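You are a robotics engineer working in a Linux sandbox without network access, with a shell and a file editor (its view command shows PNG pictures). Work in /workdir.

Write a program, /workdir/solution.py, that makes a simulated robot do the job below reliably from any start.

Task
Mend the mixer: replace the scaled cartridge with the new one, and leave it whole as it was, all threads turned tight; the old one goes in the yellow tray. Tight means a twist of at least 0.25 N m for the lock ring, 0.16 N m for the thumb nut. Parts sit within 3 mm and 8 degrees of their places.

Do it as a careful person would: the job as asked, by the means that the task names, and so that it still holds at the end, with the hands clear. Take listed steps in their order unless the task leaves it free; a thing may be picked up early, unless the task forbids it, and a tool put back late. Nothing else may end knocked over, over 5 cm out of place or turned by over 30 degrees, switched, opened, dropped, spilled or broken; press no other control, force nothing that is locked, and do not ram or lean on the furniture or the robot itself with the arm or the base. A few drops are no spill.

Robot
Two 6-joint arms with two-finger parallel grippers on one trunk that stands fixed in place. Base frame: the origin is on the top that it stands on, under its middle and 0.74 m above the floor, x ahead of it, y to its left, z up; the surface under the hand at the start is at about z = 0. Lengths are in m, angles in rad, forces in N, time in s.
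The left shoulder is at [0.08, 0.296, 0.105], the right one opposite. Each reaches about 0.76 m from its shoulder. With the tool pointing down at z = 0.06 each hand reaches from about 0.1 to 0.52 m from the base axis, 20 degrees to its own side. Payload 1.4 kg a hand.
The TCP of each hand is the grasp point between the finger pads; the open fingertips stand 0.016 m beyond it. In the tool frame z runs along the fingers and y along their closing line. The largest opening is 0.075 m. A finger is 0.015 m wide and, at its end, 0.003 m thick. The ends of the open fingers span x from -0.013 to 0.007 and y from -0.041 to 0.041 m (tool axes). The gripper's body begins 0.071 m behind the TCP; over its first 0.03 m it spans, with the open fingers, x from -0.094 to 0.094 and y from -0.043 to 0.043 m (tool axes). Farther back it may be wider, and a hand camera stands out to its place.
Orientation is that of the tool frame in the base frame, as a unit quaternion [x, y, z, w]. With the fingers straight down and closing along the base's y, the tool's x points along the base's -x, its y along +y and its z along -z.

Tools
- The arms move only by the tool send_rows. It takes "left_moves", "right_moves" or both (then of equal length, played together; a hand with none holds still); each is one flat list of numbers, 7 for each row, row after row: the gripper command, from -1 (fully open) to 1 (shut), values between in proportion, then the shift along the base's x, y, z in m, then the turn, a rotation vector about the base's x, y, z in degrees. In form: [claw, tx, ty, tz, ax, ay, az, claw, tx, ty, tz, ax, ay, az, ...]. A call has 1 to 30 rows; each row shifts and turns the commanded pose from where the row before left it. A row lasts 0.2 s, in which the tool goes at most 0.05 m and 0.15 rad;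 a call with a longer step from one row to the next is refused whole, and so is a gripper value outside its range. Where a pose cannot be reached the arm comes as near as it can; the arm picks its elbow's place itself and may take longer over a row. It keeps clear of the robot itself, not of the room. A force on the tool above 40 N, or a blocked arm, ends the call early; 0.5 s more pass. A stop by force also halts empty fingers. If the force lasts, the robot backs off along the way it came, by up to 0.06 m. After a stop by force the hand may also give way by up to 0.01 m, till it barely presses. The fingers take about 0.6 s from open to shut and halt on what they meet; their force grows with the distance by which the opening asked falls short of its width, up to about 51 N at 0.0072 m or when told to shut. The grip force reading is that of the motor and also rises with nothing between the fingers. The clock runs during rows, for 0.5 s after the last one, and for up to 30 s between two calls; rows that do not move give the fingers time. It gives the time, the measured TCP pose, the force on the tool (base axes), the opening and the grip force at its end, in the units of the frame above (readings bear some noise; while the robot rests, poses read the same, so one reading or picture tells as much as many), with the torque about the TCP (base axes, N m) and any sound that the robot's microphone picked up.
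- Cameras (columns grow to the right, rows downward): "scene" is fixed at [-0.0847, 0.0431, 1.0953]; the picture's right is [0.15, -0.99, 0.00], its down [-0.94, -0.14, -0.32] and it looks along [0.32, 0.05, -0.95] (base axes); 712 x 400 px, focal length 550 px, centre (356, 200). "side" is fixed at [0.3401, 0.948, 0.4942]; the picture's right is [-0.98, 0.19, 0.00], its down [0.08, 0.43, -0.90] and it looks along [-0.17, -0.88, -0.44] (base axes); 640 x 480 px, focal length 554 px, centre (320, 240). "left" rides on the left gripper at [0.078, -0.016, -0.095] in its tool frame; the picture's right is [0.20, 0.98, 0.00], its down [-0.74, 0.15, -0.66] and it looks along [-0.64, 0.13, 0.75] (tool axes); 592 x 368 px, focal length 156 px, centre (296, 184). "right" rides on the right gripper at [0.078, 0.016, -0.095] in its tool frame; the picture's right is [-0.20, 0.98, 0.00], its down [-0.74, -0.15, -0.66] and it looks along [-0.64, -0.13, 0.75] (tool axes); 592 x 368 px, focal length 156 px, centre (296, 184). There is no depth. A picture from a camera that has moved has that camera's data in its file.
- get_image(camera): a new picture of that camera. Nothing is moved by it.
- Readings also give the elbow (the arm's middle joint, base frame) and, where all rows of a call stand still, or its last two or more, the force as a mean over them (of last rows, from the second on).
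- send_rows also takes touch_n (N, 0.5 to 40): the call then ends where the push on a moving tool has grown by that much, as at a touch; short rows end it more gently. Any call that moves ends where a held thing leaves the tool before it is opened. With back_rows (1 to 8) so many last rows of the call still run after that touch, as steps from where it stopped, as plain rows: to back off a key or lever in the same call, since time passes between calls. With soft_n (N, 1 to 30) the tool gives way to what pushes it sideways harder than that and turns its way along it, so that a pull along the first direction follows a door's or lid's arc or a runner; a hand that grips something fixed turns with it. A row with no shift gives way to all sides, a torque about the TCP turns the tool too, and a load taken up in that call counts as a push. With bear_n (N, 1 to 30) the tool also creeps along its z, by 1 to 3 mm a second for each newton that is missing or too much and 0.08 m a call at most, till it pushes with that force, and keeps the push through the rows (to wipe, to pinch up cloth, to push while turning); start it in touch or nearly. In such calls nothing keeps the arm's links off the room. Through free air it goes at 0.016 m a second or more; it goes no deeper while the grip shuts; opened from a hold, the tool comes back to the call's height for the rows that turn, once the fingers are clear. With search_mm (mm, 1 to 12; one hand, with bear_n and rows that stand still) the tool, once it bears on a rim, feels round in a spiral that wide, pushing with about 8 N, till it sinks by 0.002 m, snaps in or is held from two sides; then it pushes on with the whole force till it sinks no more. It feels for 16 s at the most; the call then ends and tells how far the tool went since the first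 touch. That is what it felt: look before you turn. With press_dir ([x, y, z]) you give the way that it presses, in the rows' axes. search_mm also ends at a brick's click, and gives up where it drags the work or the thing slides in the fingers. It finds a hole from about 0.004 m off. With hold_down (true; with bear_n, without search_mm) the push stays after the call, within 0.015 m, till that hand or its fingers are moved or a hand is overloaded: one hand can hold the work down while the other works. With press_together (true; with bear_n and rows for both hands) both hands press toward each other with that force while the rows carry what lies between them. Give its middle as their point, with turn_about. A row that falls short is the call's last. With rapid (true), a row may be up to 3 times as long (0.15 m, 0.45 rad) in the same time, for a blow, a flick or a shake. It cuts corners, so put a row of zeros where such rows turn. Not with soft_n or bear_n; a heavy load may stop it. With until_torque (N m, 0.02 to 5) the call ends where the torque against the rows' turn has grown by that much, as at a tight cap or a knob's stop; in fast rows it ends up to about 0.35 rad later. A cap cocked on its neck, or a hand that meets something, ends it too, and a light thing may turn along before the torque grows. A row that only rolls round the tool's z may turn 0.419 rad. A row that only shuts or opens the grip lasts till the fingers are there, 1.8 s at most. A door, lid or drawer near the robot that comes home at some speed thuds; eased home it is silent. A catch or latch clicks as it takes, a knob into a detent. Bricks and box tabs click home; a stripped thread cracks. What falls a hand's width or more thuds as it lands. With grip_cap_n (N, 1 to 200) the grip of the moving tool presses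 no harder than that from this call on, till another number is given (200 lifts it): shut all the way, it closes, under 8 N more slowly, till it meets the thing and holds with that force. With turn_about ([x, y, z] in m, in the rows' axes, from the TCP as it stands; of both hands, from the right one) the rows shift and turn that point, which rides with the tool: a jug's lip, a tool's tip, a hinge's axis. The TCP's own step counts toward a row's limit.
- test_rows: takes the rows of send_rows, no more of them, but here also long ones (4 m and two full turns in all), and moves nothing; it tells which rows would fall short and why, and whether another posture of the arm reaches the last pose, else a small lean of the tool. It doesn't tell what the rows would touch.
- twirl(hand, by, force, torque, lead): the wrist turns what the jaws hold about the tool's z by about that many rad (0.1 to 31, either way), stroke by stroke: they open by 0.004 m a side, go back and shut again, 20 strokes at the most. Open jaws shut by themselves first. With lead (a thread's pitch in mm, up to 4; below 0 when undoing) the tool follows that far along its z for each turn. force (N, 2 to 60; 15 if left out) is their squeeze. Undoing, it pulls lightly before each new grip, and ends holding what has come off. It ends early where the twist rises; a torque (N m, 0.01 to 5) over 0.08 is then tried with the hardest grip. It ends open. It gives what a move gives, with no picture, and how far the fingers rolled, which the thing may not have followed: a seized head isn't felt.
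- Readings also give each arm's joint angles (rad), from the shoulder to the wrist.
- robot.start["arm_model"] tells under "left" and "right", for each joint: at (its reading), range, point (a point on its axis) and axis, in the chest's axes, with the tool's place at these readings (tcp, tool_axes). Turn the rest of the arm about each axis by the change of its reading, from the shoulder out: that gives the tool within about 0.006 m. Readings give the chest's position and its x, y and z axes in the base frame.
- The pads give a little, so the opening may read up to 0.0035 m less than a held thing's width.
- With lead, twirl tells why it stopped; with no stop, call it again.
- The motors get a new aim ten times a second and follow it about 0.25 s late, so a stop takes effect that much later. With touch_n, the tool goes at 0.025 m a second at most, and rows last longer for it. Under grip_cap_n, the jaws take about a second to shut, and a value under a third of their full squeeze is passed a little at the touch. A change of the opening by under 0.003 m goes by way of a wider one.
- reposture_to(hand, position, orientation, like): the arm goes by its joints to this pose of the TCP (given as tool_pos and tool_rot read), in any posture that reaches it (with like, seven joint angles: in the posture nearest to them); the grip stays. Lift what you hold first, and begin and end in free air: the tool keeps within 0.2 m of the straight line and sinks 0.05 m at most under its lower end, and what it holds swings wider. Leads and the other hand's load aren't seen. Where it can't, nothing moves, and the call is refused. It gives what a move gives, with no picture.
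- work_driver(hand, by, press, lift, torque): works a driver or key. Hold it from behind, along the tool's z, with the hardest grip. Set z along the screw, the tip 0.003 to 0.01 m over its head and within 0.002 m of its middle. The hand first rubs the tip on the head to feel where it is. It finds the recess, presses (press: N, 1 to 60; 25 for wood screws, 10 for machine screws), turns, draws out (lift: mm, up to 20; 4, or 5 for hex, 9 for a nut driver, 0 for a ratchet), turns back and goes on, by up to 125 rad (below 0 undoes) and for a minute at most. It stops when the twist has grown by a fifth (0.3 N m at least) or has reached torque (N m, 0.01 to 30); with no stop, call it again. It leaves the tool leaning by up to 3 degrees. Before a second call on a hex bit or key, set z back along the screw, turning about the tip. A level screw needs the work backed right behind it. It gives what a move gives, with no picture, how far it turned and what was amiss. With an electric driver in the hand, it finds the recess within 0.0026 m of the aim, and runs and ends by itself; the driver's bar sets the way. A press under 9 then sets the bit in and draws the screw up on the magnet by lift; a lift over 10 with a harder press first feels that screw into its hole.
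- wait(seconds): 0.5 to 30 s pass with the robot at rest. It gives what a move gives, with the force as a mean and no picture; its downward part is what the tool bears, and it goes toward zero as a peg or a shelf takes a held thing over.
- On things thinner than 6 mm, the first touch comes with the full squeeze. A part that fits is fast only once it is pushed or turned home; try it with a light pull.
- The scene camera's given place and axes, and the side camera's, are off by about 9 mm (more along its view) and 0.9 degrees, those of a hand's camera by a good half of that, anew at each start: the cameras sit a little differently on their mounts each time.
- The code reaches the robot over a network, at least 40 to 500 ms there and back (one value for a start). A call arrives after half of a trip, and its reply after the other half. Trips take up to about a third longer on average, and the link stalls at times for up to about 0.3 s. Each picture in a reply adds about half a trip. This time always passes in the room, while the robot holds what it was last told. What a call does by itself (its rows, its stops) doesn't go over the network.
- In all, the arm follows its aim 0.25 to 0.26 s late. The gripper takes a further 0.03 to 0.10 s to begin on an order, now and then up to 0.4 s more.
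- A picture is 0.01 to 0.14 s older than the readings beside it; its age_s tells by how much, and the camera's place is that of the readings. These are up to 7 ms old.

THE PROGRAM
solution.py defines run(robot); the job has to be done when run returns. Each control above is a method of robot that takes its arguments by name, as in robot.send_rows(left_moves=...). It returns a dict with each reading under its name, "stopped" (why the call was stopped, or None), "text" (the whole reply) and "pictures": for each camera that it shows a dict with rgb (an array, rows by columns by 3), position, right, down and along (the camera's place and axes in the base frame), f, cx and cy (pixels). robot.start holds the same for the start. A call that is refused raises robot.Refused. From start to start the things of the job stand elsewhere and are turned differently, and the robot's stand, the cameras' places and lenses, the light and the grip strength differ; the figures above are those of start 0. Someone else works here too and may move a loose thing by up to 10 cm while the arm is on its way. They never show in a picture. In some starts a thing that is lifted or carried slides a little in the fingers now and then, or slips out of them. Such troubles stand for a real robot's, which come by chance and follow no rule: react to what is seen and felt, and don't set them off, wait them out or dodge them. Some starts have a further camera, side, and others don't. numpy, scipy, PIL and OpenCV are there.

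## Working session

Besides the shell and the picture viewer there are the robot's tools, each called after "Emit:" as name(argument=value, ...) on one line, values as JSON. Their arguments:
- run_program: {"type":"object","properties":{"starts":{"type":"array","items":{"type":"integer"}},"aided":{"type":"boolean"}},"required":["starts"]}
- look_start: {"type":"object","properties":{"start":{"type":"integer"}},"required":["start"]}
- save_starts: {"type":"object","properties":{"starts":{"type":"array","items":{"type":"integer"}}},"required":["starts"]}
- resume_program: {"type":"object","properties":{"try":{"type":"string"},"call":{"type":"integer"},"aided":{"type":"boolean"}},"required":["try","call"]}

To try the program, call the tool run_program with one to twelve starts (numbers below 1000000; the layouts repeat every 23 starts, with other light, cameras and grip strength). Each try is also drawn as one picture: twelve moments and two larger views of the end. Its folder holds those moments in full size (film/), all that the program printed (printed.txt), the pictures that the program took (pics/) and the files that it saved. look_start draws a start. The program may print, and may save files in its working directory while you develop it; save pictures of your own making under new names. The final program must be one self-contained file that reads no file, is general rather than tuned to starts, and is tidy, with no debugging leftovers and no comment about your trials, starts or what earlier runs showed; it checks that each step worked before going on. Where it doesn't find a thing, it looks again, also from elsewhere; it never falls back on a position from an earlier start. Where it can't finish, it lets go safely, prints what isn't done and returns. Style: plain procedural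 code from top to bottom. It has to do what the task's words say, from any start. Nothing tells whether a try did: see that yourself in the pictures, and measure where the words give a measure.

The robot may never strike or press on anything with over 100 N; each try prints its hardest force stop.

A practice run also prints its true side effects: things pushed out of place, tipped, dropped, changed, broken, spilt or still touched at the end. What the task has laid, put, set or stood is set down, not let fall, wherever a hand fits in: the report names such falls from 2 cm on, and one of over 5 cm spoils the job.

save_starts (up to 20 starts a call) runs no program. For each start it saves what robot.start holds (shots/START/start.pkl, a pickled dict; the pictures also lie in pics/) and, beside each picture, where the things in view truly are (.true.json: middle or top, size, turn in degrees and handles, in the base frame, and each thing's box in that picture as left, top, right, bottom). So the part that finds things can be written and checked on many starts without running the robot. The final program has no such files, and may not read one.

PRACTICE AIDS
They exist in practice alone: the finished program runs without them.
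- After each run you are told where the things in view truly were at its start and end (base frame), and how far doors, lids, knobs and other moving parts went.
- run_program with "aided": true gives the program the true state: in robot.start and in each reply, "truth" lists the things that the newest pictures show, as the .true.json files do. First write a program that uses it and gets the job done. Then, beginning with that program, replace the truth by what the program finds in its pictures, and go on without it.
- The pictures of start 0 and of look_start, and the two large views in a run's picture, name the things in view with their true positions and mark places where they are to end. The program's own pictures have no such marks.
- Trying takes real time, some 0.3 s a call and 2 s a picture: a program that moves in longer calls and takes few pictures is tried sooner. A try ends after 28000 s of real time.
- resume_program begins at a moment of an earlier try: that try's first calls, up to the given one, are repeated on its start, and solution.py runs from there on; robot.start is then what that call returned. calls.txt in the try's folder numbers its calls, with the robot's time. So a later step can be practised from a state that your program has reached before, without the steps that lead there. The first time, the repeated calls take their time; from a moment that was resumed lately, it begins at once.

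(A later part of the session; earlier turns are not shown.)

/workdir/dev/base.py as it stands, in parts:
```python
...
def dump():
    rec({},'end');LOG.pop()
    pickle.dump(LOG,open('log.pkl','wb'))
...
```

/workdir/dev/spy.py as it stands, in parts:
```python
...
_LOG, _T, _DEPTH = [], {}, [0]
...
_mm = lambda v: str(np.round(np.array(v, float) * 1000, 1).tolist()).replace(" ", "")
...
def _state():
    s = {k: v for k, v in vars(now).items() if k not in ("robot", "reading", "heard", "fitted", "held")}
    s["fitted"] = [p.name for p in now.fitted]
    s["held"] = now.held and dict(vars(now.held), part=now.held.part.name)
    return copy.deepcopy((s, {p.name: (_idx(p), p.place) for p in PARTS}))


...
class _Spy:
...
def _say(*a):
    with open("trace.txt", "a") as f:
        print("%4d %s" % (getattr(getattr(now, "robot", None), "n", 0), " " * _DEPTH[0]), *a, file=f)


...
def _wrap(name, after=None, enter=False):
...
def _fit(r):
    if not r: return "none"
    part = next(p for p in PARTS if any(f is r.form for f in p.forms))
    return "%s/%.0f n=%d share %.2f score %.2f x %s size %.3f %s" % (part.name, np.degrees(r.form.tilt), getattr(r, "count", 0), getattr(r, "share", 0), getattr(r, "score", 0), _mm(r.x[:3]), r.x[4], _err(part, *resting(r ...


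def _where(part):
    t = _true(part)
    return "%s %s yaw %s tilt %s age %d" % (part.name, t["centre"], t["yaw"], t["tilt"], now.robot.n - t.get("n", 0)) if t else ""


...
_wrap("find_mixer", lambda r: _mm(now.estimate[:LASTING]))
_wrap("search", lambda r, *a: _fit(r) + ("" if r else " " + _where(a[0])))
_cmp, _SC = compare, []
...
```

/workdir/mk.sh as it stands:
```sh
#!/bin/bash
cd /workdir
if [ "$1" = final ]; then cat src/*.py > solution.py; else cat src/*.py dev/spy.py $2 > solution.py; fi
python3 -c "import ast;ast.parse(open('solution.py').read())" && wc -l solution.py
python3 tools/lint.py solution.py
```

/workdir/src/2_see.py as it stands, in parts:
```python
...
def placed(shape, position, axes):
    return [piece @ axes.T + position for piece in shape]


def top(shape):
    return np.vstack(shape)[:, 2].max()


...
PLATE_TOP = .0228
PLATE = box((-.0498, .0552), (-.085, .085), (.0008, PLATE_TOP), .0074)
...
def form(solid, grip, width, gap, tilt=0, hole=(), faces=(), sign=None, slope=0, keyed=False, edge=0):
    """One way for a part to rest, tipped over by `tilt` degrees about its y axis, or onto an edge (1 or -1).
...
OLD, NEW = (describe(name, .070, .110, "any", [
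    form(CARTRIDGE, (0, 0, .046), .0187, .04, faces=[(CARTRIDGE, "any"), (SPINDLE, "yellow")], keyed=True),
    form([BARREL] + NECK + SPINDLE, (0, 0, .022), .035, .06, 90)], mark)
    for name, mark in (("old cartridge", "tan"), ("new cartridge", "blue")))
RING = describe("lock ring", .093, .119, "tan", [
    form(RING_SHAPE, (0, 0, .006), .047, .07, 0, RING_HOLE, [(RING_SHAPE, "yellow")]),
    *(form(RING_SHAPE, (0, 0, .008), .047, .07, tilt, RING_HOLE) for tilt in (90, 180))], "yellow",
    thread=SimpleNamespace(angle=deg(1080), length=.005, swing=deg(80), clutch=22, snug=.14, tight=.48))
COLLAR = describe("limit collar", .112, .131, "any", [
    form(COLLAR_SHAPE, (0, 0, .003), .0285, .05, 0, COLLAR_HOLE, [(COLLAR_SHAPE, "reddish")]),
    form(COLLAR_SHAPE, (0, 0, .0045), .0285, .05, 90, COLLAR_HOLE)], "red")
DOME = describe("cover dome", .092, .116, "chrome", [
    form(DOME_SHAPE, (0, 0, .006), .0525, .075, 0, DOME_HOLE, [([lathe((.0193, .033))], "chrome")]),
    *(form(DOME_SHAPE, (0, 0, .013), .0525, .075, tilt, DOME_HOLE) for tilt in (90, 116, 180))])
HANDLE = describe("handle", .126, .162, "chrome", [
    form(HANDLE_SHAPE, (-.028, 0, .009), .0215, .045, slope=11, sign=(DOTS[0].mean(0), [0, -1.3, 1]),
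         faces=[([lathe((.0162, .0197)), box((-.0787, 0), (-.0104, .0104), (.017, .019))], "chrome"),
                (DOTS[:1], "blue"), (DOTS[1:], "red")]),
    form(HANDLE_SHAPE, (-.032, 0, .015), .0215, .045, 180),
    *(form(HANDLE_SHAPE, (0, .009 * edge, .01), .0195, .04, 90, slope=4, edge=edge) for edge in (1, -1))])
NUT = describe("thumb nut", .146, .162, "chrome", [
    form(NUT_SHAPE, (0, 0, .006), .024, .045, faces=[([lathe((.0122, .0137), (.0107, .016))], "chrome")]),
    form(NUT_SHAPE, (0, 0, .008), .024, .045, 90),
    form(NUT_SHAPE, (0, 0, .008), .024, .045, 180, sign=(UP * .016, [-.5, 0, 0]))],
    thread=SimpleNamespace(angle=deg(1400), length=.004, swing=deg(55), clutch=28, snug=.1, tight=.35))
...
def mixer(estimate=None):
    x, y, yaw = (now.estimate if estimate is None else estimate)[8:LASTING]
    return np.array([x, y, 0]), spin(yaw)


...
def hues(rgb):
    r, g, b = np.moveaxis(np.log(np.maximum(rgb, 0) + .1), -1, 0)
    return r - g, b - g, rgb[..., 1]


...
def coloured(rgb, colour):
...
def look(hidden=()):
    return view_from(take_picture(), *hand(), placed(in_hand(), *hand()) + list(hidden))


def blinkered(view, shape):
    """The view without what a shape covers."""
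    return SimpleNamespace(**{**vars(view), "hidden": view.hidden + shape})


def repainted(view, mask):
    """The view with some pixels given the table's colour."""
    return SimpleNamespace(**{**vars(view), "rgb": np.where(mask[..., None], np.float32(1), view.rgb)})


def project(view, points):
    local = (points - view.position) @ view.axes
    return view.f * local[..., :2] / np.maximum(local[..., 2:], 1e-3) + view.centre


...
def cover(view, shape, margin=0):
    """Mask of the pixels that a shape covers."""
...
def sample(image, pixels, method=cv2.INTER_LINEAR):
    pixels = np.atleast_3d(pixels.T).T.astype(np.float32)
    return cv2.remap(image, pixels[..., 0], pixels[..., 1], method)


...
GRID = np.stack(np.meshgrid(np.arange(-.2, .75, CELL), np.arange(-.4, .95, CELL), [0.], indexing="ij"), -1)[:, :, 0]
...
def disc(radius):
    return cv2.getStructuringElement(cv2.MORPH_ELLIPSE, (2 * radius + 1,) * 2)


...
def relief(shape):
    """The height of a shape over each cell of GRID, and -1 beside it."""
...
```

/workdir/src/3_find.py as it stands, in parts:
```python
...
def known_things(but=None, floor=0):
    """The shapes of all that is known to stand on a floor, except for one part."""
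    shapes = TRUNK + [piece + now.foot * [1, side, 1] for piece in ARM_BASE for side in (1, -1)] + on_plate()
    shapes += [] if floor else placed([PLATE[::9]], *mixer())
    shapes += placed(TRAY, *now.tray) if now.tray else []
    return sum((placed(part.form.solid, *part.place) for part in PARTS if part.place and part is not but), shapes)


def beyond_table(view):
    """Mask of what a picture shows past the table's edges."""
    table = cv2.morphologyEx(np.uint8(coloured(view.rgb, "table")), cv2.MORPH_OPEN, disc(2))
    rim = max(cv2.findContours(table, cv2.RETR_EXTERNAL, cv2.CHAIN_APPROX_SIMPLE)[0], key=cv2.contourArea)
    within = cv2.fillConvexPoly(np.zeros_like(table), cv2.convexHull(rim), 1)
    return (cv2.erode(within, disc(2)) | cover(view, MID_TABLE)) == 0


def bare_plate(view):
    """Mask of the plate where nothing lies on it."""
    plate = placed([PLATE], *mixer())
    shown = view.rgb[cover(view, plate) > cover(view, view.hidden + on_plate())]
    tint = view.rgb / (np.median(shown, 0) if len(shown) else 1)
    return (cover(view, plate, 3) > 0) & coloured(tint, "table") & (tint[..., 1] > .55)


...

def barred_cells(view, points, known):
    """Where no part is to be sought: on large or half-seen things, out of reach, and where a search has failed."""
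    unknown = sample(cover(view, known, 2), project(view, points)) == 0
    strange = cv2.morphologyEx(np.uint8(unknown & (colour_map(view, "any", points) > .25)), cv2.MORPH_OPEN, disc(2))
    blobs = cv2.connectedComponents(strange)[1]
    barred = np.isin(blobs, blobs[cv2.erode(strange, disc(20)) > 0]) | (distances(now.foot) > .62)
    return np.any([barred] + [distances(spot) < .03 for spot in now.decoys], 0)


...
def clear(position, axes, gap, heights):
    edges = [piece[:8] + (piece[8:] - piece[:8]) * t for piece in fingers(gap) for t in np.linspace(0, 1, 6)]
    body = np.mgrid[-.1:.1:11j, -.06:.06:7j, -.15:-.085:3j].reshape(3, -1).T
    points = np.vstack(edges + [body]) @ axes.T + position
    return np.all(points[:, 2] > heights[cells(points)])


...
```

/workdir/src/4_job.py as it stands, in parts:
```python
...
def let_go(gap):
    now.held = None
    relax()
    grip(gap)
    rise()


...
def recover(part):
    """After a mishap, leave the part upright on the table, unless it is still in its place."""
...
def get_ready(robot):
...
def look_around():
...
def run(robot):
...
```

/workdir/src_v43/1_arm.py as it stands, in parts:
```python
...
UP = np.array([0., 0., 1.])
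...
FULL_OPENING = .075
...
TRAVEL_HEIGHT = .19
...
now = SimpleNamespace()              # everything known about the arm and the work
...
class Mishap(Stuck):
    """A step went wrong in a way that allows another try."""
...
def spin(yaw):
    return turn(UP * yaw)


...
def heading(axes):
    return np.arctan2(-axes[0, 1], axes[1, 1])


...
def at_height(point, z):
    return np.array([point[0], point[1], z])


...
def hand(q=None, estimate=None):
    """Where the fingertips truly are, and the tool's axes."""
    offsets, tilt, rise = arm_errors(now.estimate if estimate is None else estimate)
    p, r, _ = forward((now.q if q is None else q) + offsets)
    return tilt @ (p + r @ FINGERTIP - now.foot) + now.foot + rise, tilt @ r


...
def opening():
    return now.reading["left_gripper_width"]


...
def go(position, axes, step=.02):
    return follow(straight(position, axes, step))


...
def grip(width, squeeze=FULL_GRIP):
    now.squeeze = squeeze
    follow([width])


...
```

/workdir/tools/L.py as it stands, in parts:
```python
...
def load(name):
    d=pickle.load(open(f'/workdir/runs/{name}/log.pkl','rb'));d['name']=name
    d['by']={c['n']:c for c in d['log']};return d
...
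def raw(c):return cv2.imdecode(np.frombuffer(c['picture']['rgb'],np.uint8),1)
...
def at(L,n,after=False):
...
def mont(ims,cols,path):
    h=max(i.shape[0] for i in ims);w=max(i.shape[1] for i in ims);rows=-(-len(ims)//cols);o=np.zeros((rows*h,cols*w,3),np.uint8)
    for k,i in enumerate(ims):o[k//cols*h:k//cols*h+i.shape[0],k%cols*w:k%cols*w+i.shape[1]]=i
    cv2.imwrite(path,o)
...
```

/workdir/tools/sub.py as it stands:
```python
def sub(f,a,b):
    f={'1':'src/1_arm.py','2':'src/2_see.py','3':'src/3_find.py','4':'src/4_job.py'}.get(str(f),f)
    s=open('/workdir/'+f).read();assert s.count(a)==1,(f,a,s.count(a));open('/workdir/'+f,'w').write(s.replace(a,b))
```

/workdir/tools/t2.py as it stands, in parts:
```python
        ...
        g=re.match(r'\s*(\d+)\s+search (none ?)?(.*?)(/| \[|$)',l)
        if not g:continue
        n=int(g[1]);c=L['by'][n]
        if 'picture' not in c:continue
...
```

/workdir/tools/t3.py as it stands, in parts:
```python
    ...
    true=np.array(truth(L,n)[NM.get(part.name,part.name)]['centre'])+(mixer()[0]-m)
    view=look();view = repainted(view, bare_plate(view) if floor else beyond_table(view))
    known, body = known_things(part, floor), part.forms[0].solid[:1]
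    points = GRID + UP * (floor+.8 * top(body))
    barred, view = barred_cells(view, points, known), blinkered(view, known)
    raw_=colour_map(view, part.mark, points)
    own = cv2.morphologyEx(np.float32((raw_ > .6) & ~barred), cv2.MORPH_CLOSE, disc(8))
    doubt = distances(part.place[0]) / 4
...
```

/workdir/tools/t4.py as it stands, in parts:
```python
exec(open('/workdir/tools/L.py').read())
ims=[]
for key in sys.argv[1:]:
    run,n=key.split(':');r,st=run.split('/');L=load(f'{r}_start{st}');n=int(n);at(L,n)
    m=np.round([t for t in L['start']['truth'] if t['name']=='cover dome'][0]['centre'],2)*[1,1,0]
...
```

View /workdir/v/a.png

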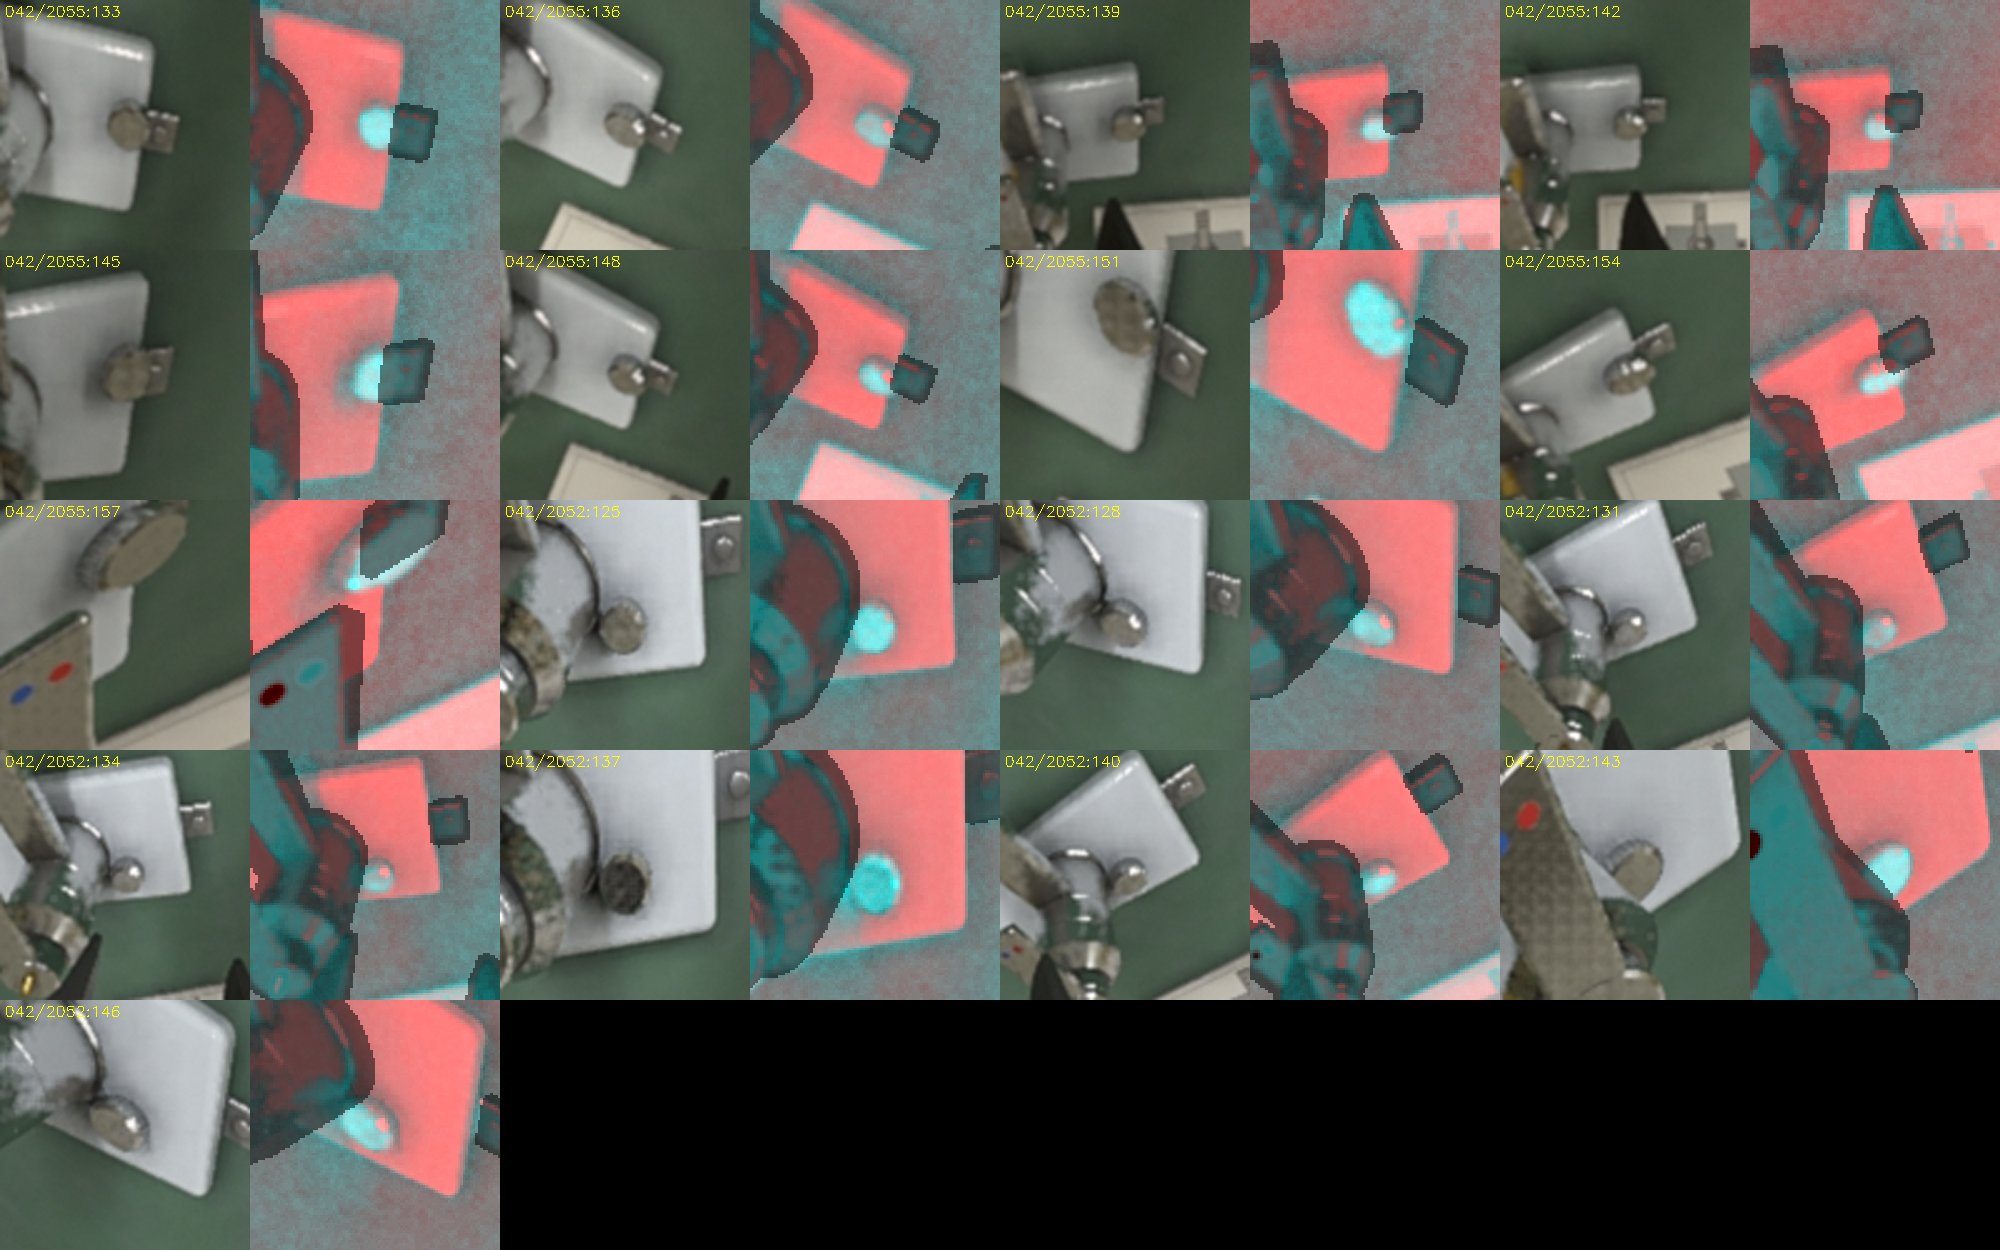

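```bash
cd /workdir && python3 - <<'E'
exec(open('tools/sub.py').read())
sub(3,'''    tint = view.rgb / (np.median(shown, 0) if len(shown) else 1)
    return (cover(view, plate, 3) > 0) & coloured(tint, "table") & (tint[..., 1] > .55)
''','''    red, blue, _ = hues(view.rgb / (np.median(shown, 0) if len(shown) else 1))
    return (cover(view, plate, 3) > 0) & (red - blue < .07) & (blue < .2)
''')
sub(3,'''    """Mask of the plate where nothing lies on it."""''','''    """Mask of the plate where nothing lies on it. Every part is warmer or much bluer in tint."""''')
sub(3,'''    unknown = sample(cover(view, known, 2), project(view, points)) == 0
''','''    unknown = sample(cover(view, known, 2) | ignored, project(view, points)) == 0
''')
sub(3,'def barred_cells(view, points, known):','def barred_cells(view, points, known, ignored):')
sub(3,'''    view = repainted(view, bare_plate(view) if floor else beyond_table(view))
    known, body = known_things(part, floor), part.forms[0].solid[:1]
    points = GRID + UP * (floor + .8 * top(body))
    barred, view = barred_cells(view, points, known), blinkered(view, known)
    barred |= relief(placed([PLATE], *mixer())) + 1 < floor
''','''    ignored, known = bare_plate(view) if floor else beyond_table(view), known_things(part, floor)
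    view, body = repainted(view, ignored), part.forms[0].solid[:1]
    points = GRID + UP * (floor + .8 * top(body))
    barred, view = barred_cells(view, points, known, ignored), blinkered(view, known)
    if floor:
        barred |= relief(placed([PLATE], *mixer())) < 0
''')
sub('tools/t3.py','view=look();view = repainted(view, bare_plate(view) if floor else beyond_table(view))','view=look();ign=bare_plate(view) if floor else beyond_table(view);view = repainted(view, ign)')
sub('tools/t3.py','barred_cells(view, points, known)','barred_cells(view, points, known,ign)')
E
time (python3 tools/t2.py 0 042 041 039 035 > v/t2a.txt 2>&1 & python3 tools/t2.py 1 042 041 039 035 > v/t2b.txt 2>&1; wait); cat v/t2a.txt v/t2b.txt | awk '{split($7,a,":");split($8,b,":");print $5,substr(a[1],1,5),substr(b[1],1,5)}' | sort | uniq -c
```

```text
Still running in the background as job /tmp/bash_jobs.1000/0b09091dab1c (pid 13567).
```

```bash
cd /workdir && cat /tmp/bash_jobs.1000/0b09091dab1c/stdout; cat v/t2a.txt v/t2b.txt | grep -v "old ok new ok" | grep -v "old none new none ok" | sort -k1,1 -k2,2n | cut -c1-150 | awk '{k=$1" "$3; if($5=="none"&&$7=="none"&&$8=="none"){c[k]++; last[k]=$0} else print} END{for(k in c)print "NONE",c[k],last[k]}'; cat v/t2?.txt | grep "none ok" | awk '{print $1,$3}' | uniq -c;  cat v/t2?.txt | grep "new ok.* WRONG"
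```

```text
      9 WRONG WRONG none
      2 WRONG none none
      2 WRONG ok none
      2 none WRONG none
      2 none none WRONG
    268 none none none
     66 none none ok
     48 none ok none
      1 ok none none
    441 ok ok none
035_start0 204 handle old none new WRONG[-0.17,0.62]:0.73 none true [0.326, 0.352, 0.01] 180
035_start0 1377 limit_collar old none new ok:0.80 none true [0.033, 0.671, 0.005] 0
035_start0 1380 limit_collar old none new ok:0.80 none true [0.033, 0.671, 0.005] 0
035_start0 1383 limit_collar old none new ok:0.79 none true [0.033, 0.671, 0.005] 0
035_start0 1389 limit_collar old none new ok:0.84 none true [0.033, 0.671, 0.005] 0
035_start0 1392 limit_collar old none new ok:0.79 none true [0.033, 0.671, 0.005] 0
035_start0 1395 limit_collar old none new ok:0.84 none true [0.033, 0.671, 0.005] 0
035_start0 1423 limit_collar old none new ok:0.84 none true [0.061, 0.66, 0.005] 0
035_start0 1429 limit_collar old none new ok:0.85 none true [0.061, 0.66, 0.005] 0
035_start0 1432 limit_collar old none new ok:0.83 none true [0.061, 0.66, 0.005] 0
035_start0 1435 limit_collar old none new ok:0.87 none true [0.061, 0.66, 0.005] 0
035_start0 1438 limit_collar old none new ok:0.74 none true [0.061, 0.66, 0.005] 0
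035_start12 431 lock_ring old none new ok:0.80 none true [0.12, 0.747, 0.008] 0
035_start12 434 lock_ring old none new ok:0.78 none true [0.12, 0.747, 0.008] 0
035_start12 440 lock_ring old none new ok:0.73 none true [0.12, 0.747, 0.008] 0
035_start14 356 old_cartridge old WRONG new WRONG[0.49,0.09]:0.83 none true [0.344, 0.127, 0.124] 73
035_start14 367 old_cartridge old WRONG new WRONG[0.51,0.05]:0.81 none true [0.344, 0.127, 0.124] 73
035_start14 375 old_cartridge old WRONG new WRONG[0.47,0.05]:0.83 none true [0.344, 0.127, 0.124] 73
035_start14 386 old_cartridge old WRONG new WRONG[0.52,0.06]:0.81 none true [0.344, 0.127, 0.124] 73
035_start17 154 handle old none new WRONG[0.13,0.84]:0.75 none true [0.158, 0.487, 0.007] 11
035_start17 538 lock_ring old none new ok:0.78 none true [0.228, 0.717, 0.008] 0
035_start17 541 lock_ring old none new ok:0.76 none true [0.228, 0.717, 0.008] 0
035_start17 547 lock_ring old none new ok:0.74 none true [0.228, 0.717, 0.008] 0
035_start17 550 lock_ring old none new ok:0.80 none true [0.228, 0.717, 0.008] 0
035_start17 579 lock_ring old WRONG new ok:0.77 none true [0.228, 0.721, 0.008] 0
035_start17 594 lock_ring old none new ok:0.76 none true [0.228, 0.721, 0.008] 0
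035_start17 600 lock_ring old none new ok:0.77 none true [0.228, 0.721, 0.008] 0
035_start17 603 lock_ring old none new ok:0.81 none true [0.228, 0.721, 0.008] 0
035_start17 606 lock_ring old none new ok:0.76 none true [0.228, 0.721, 0.008] 0
035_start17 708 limit_collar old none new ok:0.76 none true [0.049, 0.643, 0.005] 0
035_start17 711 limit_collar old none new ok:0.78 none true [0.049, 0.643, 0.005] 0
035_start17 714 limit_collar old none new ok:0.77 none true [0.049, 0.643, 0.005] 0
035_start17 717 limit_collar old none new ok:0.76 none true [0.049, 0.643, 0.005] 0
035_start17 925 handle old none new ok:0.83 none true [0.169, 0.584, 0.014] 90
035_start17 951 handle old none new ok:0.86 none true [0.168, 0.587, 0.014] 90
035_start19 423 lock_ring old none new ok:0.83 none true [0.135, 0.743, 0.008] 0
035_start19 426 lock_ring old none new ok:0.77 none true [0.135, 0.743, 0.008] 0
035_start19 432 lock_ring old none new ok:0.75 none true [0.135, 0.743, 0.008] 0
035_start2 710 limit_collar old none new ok:0.84 none true [0.053, 0.661, 0.005] 0
035_start2 749 limit_collar old none new ok:0.81 none true [0.058, 0.673, 0.005] 0
035_start6 283 lock_ring old none new ok:0.88 none true [0.028, 0.624, 0.008] 0
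035_start6 286 lock_ring old none new ok:0.85 none true [0.028, 0.624, 0.008] 0
035_start6 289 lock_ring old none new ok:0.85 none true [0.028, 0.624, 0.008] 0
035_start6 292 lock_ring old none new ok:0.84 none true [0.028, 0.624, 0.008] 0
035_start6 560 lock_ring old none new ok:0.88 none true [0.028, 0.624, 0.008] 0
035_start6 566 lock_ring old none new ok:0.84 none true [0.028, 0.624, 0.008] 0
035_start6 597 lock_ring old none new ok:0.88 none true [0.046, 0.62, 0.008] 0
035_start6 600 lock_ring old none new ok:0.86 none true [0.046, 0.62, 0.008] 0
035_start6 603 lock_ring old none new ok:0.85 none true [0.046, 0.62, 0.008] 0
035_start6 606 lock_ring old none new ok:0.84 none true [0.046, 0.62, 0.008] 0
035_start6 609 lock_ring old none new ok:0.85 none true [0.046, 0.62, 0.008] 0
035_start6 612 lock_ring old none new ok:0.84 none true [0.046, 0.62, 0.008] 0
035_start6 627 lock_ring old none new ok:0.88 none true [0.046, 0.62, 0.008] 0
035_start6 630 lock_ring old none new ok:0.86 none true [0.046, 0.62, 0.008] 0
035_start6 633 lock_ring old none new ok:0.85 none true [0.046, 0.62, 0.008] 0
041_start2029 419 lock_ring old WRONG new ok:0.79 none true [0.122, 0.748, 0.008] 0
042_start2049 149 thumb_nut old none new none WRONG[0.35,0.2]:0.65 true [0.107, 0.304, 0.012] 87
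042_start2049 164 thumb_nut old WRONG new WRONG[0.61,0.19]:0.71 none true [0.107, 0.304, 0.012] 87
042_start2049 178 thumb_nut old none new none WRONG[0.36,0.18]:0.65 true [0.107, 0.304, 0.012] 87
042_start2049 193 thumb_nut old WRONG new WRONG[0.62,0.2]:0.70 none true [0.107, 0.304, 0.012] 87
042_start2051 470 old_cartridge old WRONG new none none true [0.277, 0.075, 0.047] 0
042_start2057 469 old_cartridge old ok new none none true [0.133, 0.733, 0.043] 0
042_start2065 408 old_cartridge old WRONG new WRONG[0.32,-0.19]:0.68 none true [0.423, -0.106, 0.018] 90
042_start2068 160 thumb_nut old WRONG new none none true [0.361, 0.247, 0.008] 180
042_start2068 178 thumb_nut old WRONG new WRONG[-0.03,0.78]:0.70 none true [0.361, 0.247, 0.008] 180
042_start2068 199 thumb_nut old WRONG new WRONG[0.4,0.79]:0.72 none true [0.361, 0.247, 0.008] 180
NONE 2 035_start22 168 handle old none new none none true [0.26, 0.369, 0.007] 11
NONE 2 035_start17 597 lock_ring old none new none none true [0.228, 0.721, 0.008] 0
NONE 7 035_start14 402 old_cartridge old none new none none true [0.344, 0.127, 0.124] 73
NONE 5 041_start2032 372 new_cartridge old none new none none true [0.299, -0.065, 0.043] 0
NONE 1 041_start2031 723 thumb_nut old none new none none true [0.154, 0.702, 0.008] 0
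NONE 32 035_start22 633 new_cartridge old none new none none true [0.277, 0.031, 0.041] 90
NONE 2 035_start12 321 new_cartridge old none new none none true [0.206, -0.072, 0.016] 90
NONE 2 042_start2058 154 handle old none new none none true [0.236, 0.321, 0.01] 180
NONE 10 042_start2055 286 thumb_nut old none new none none true [0.324, 0.276, 0.03] 0
NONE 4 042_start2051 467 old_cartridge old none new none none true [0.277, 0.075, 0.047] 0
NONE 14 042_start2052 329 thumb_nut old none new none none true [0.284, 0.196, 0.03] 0
NONE 26 035_start21 402 handle old none new none none true [0.144, 0.338, 0.01] 180
NONE 2 035_start0 1426 limit_collar old none new none none true [0.061, 0.66, 0.005] 0
NONE 2 035_start12 712 handle old none new none none true [0.266, 0.314, 0.007] 11
NONE 2 035_start10 164 handle old none new none none true [0.262, 0.337, 0.007] 11
NONE 10 042_start2066 410 limit_collar old none new none none true [0.351, 0.208, 0.027] 0
NONE 2 042_start2066 250 handle old none new none none true [0.333, 0.3, 0.007] 11
NONE 1 035_start19 776 handle old none new none none true [0.19, 0.416, 0.01] 180
NONE 2 035_start14 255 lock_ring old none new none none true [0.156, 0.16, 0.008] 180
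NONE 30 035_start10 590 old_cartridge old none new none none true [0.273, -0.119, 0.024] 85
NONE 11 042_start2049 187 thumb_nut old none new none none true [0.107, 0.304, 0.012] 87
NONE 1 035_start6 454 new_cartridge old none new none none true [0.489, -0.04, 0.016] 90
NONE 1 035_start12 437 lock_ring old none new none none true [0.12, 0.747, 0.008] 0
NONE 27 035_start1 355 handle old none new none none true [0.121, 0.351, 0.014] 90
NONE 20 035_start0 234 handle old none new none none true [0.326, 0.352, 0.01] 180
NONE 8 035_start8 775 new_cartridge old none new none none true [0.183, 0.442, 0.017] 90
NONE 16 042_start2068 247 thumb_nut old none new none none true [0.361, 0.247, 0.008] 180
NONE 14 042_start2054 612 lock_ring old none new none none true [0.311, 0.276, 0.03] 0
NONE 4 042_start2050 220 cover_dome old none new none none true [0.323, 0.266, 0.017] 180
NONE 2 039_start2023 291 new_cartridge old none new none none true [0.239, -0.081, 0.043] 0
NONE 5 039_start2013 301 new_cartridge old none new none none true [0.236, -0.126, 0.043] 0
NONE 1 035_start19 429 lock_ring old none new none none true [0.135, 0.743, 0.008] 0
     15 042_start2054 lock_ring
     18 042_start2066 limit_collar
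      1 035_start22 new_cartridge
     15 042_start2052 thumb_nut
     17 042_start2055 thumb_nut
```

```bash
cd /workdir && cat > tools/t5.py <<'E'
"""painted station pictures: run/start:n[:x,y]"""
exec(open('/workdir/tools/L.py').read())
ims=[]
for key in sys.argv[1:]:
    run,n,*xy=key.split(':');r,st=run.split('/');L=load(f'{r}_start{st}');n=int(n);at(L,n)
    v=look();b=beyond_table(v);im=raw(L['by'][n])[...,::-1].copy();im[b]=im[b]//2+np.uint8([90,0,0])
    for s in xy:cv2.circle(im,tuple(project(v,np.r_[np.array(s.split(','),float),0]).astype(int).tolist()),12,(0,0,255),1)
    cv2.putText(im,key,(4,16),0,.5,(0,255,255),1);ims.append(im)
mont(ims,3,'/workdir/v/a.png')
E
python3 tools/t5.py 035/0:204:-.17,.62 035/17:154:.13,.84 042/2068:178:-.03,.78 042/2068:199:.4,.79 042/2049:164:.61,.19 042/2049:149:.35,.2 042/2068:127:.361,.247 042/2068:130:.361,.247 042/2068:145:.361,.247 035/0:180:.326,.352 035/0:183:.326,.352 042/2065:408:.423,-.106:.32,-.19
```

```text
(no output)
```

View /workdir/v/a.png

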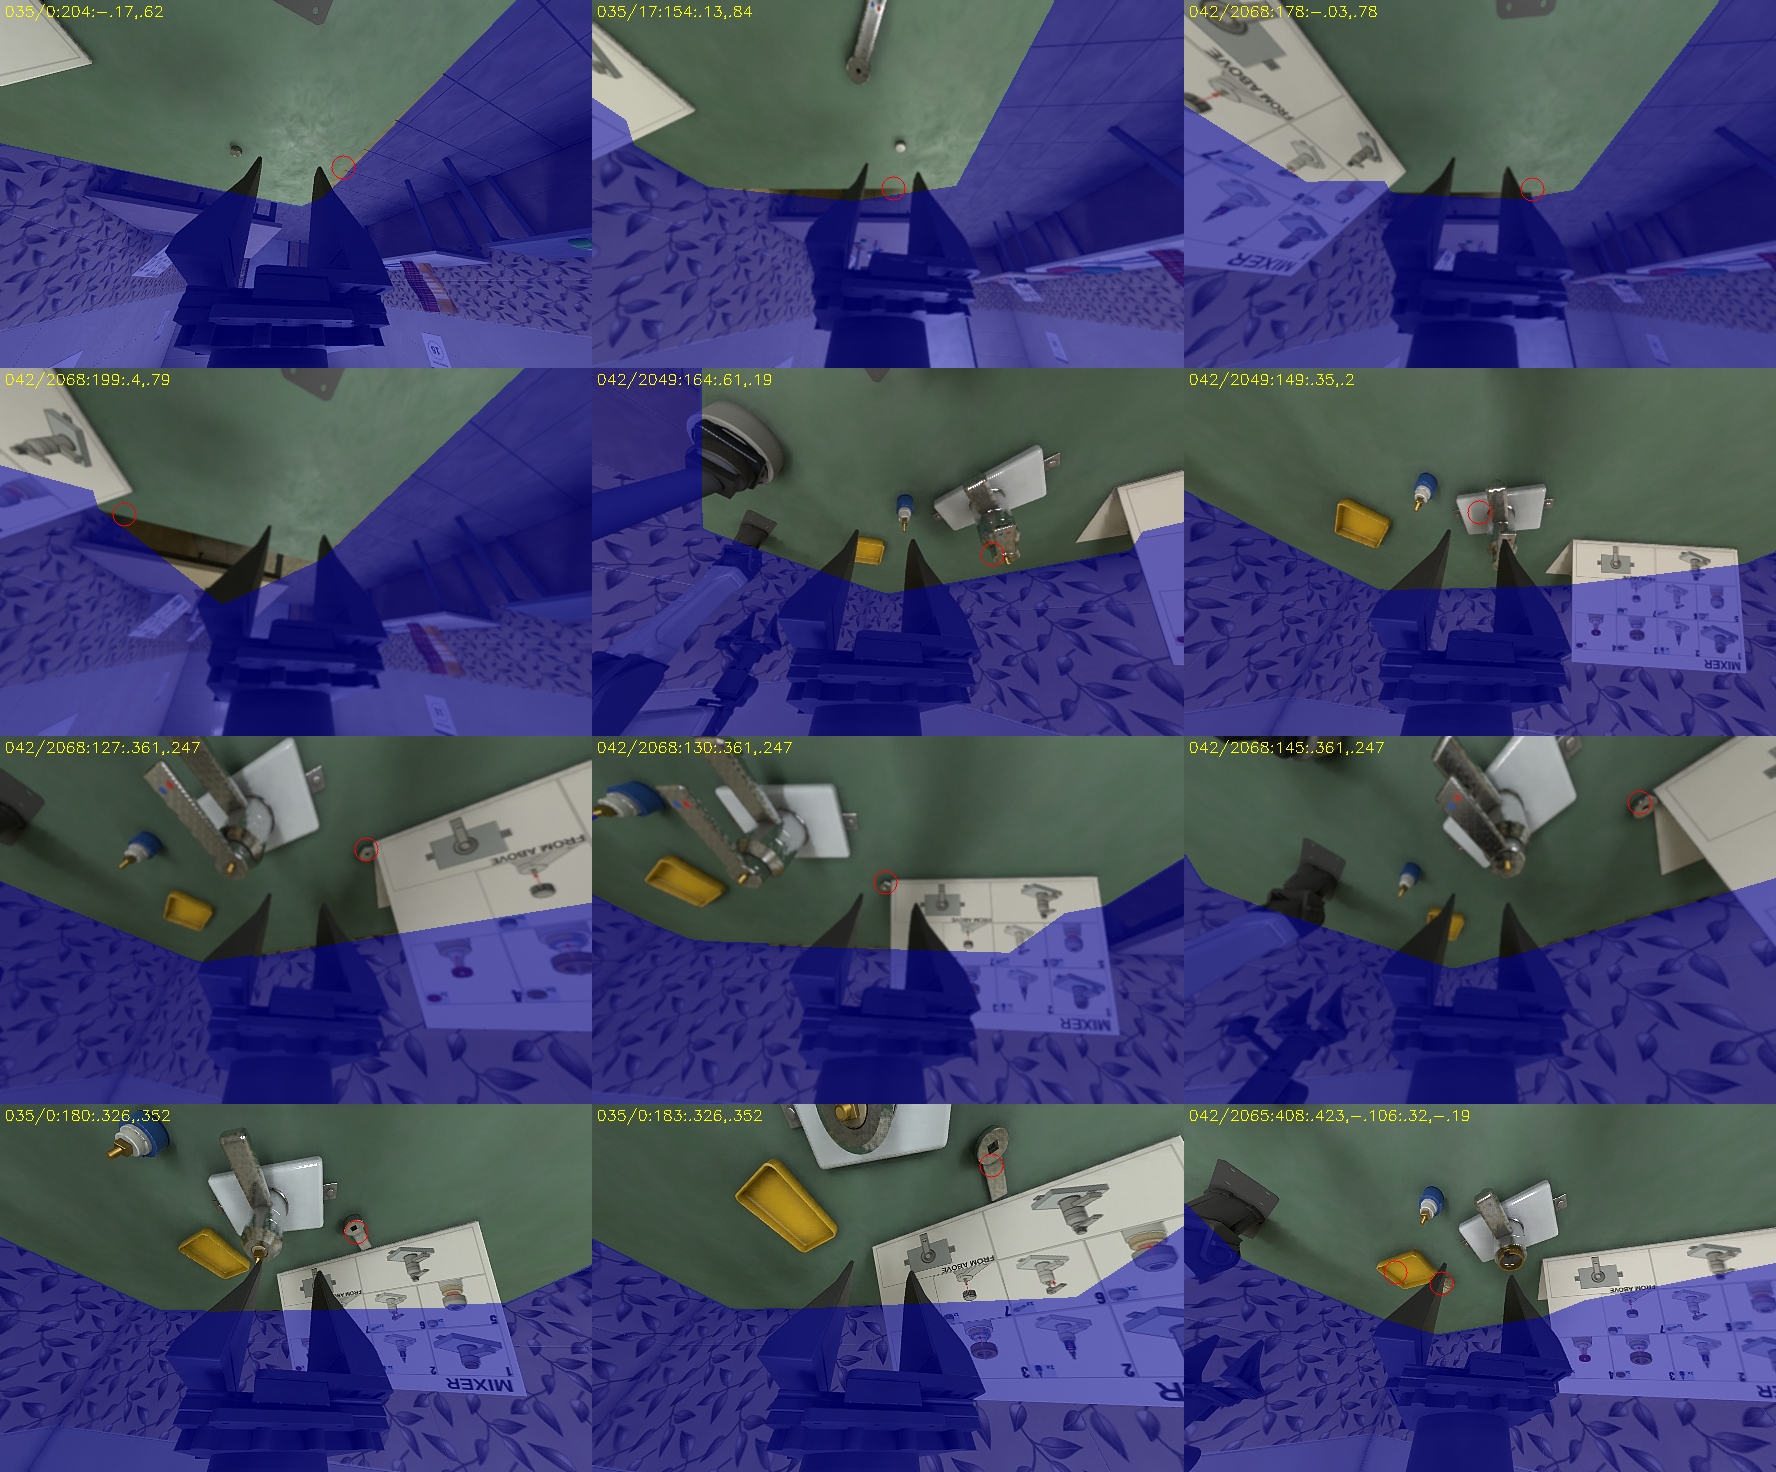

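```bash
cd /workdir && python3 - <<'E'
exec(open('tools/sub.py').read())
sub(3,'''    table = cv2.morphologyEx(np.uint8(coloured(view.rgb, "table")), cv2.MORPH_OPEN, disc(2))
''','''    table = coloured(view.rgb, "table") & (view.rgb[..., 1] > .4) & (cover(view, view.hidden, 2) == 0)
    table = cv2.morphologyEx(np.uint8(table), cv2.MORPH_OPEN, disc(2))
''')
E
python3 tools/t5.py 035/0:204:-.17,.62 035/17:154:.13,.84 042/2068:178:-.03,.78 042/2068:199:.4,.79 042/2049:164:.61,.19 042/2049:149:.35,.2 042/2057:469 042/2058:815 042/2068:145:.361,.247 
```

```text
(no output)
```

View /workdir/v/a.png

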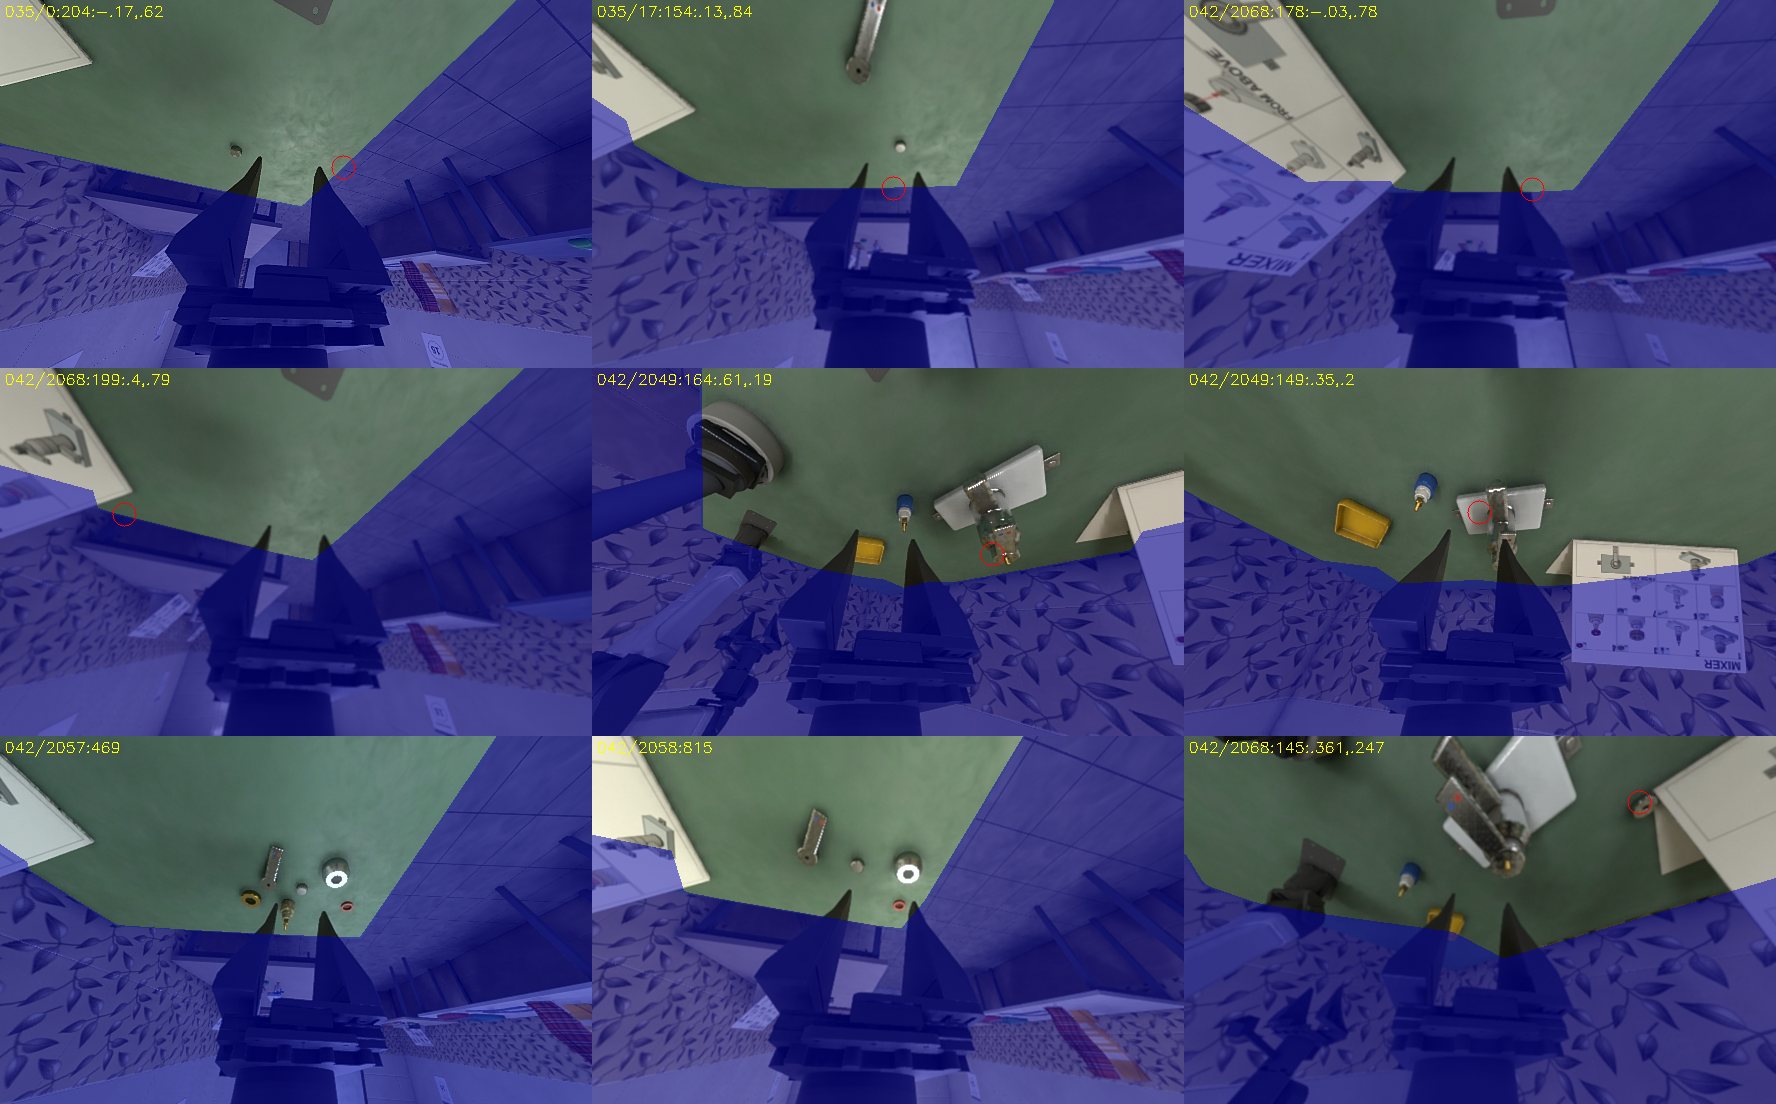

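```bash
cd /workdir && cat > dev/x9.py <<'E'

# ---- experiment: drop each removed part over the plate
import random as _random
_X = dict(done=set())
_take_off0 = take_off
def take_off(part, *a):
    _take_off0(part, *a)
    if part.name in _X["done"] or part is HANDLE and _X["rng"].random() < .6: return
    _X["done"].add(part.name)
    u = _X["rng"].uniform
    spot = mixer()[0] + mixer()[1] @ [u(-.025, .03), _X["rng"].choice([1, 1, 1, -1]) * u(.05, .066), 0]
    r = hand()[1]
    go(at_height(spot, TRAVEL_HEIGHT), r)
    heights, z = relief(known_things(part, PLATE_TOP)), TRAVEL_HEIGHT
    heights = cv2.dilate(heights, disc(3)) + .006
    while z - part.form.grip[2] > .05 and clear(at_height(spot, z - .01), r, opening() + .012, heights): z -= .01
    go(at_height(spot, z), r)
    _say("FORCED DROP", part.name, _mm((hand()[0] - mixer()[0]) @ mixer()[1]))
    held, now.held = now.held, None
    grip(opening() + .009)
    now.held, held.width = held, 1
    part.place, now.held = (at_height(hand()[0], 0), spin(heading(r))), None
    raise Mishap(f"the {part.name} was dropped")
def run(robot):
    _X["rng"] = _random.Random(int(1e6 * sum(robot.start["left_tool_pos"])) + 1)
    spy = _Spy(robot); _T["_m"] = at_height(_T["thumb nut"]["centre"], 0).round(2)
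    try:
        get_ready(spy); look_around()
        for step, part in [(remove, p) for p in (NUT, HANDLE, DOME, COLLAR, RING)] + [(discard, OLD)]:
            _T["_last"], ok = part, False
            for attempt in range(3):
                try:
                    if attempt: recover(part)
                    step(part); ok = True; break
                except Stuck as m:
                    print("M", spy.n, m)
                    if not isinstance(m, Mishap): break
            if not ok: print("LOST", part.name, _where(part)); part.place = None; let_go(FULL_OPENING); now.decoys = []
    except Exception: print(traceback.format_exc()[-900:])
    finally: pickle.dump(dict(start={k: v for k, v in robot.start.items() if k != "pictures"}, log=_LOG, end=_state()), open("log.pkl", "wb"))
E
python3 - <<'E'
exec(open('/workdir/tools/sub.py').read())
sub('dev/spy.py','''_wrap("search", lambda r, *a: _fit(r) + ("" if r else " " + _where(a[0])))''','''_wrap("search", lambda r, *a: ("PLATE " if a[3] else "") + _fit(r) + ("" if r or a[3] else " " + _where(a[0])))''')
sub('tools/t2.py',"        if not g:continue\n","        if not g or 'PLATE' in l:continue\n")
E
./mk.sh dev dev/x9.py
```

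```text
1805 solution.py
undefined: [] unused: []
call unused locals {'cam'}
```

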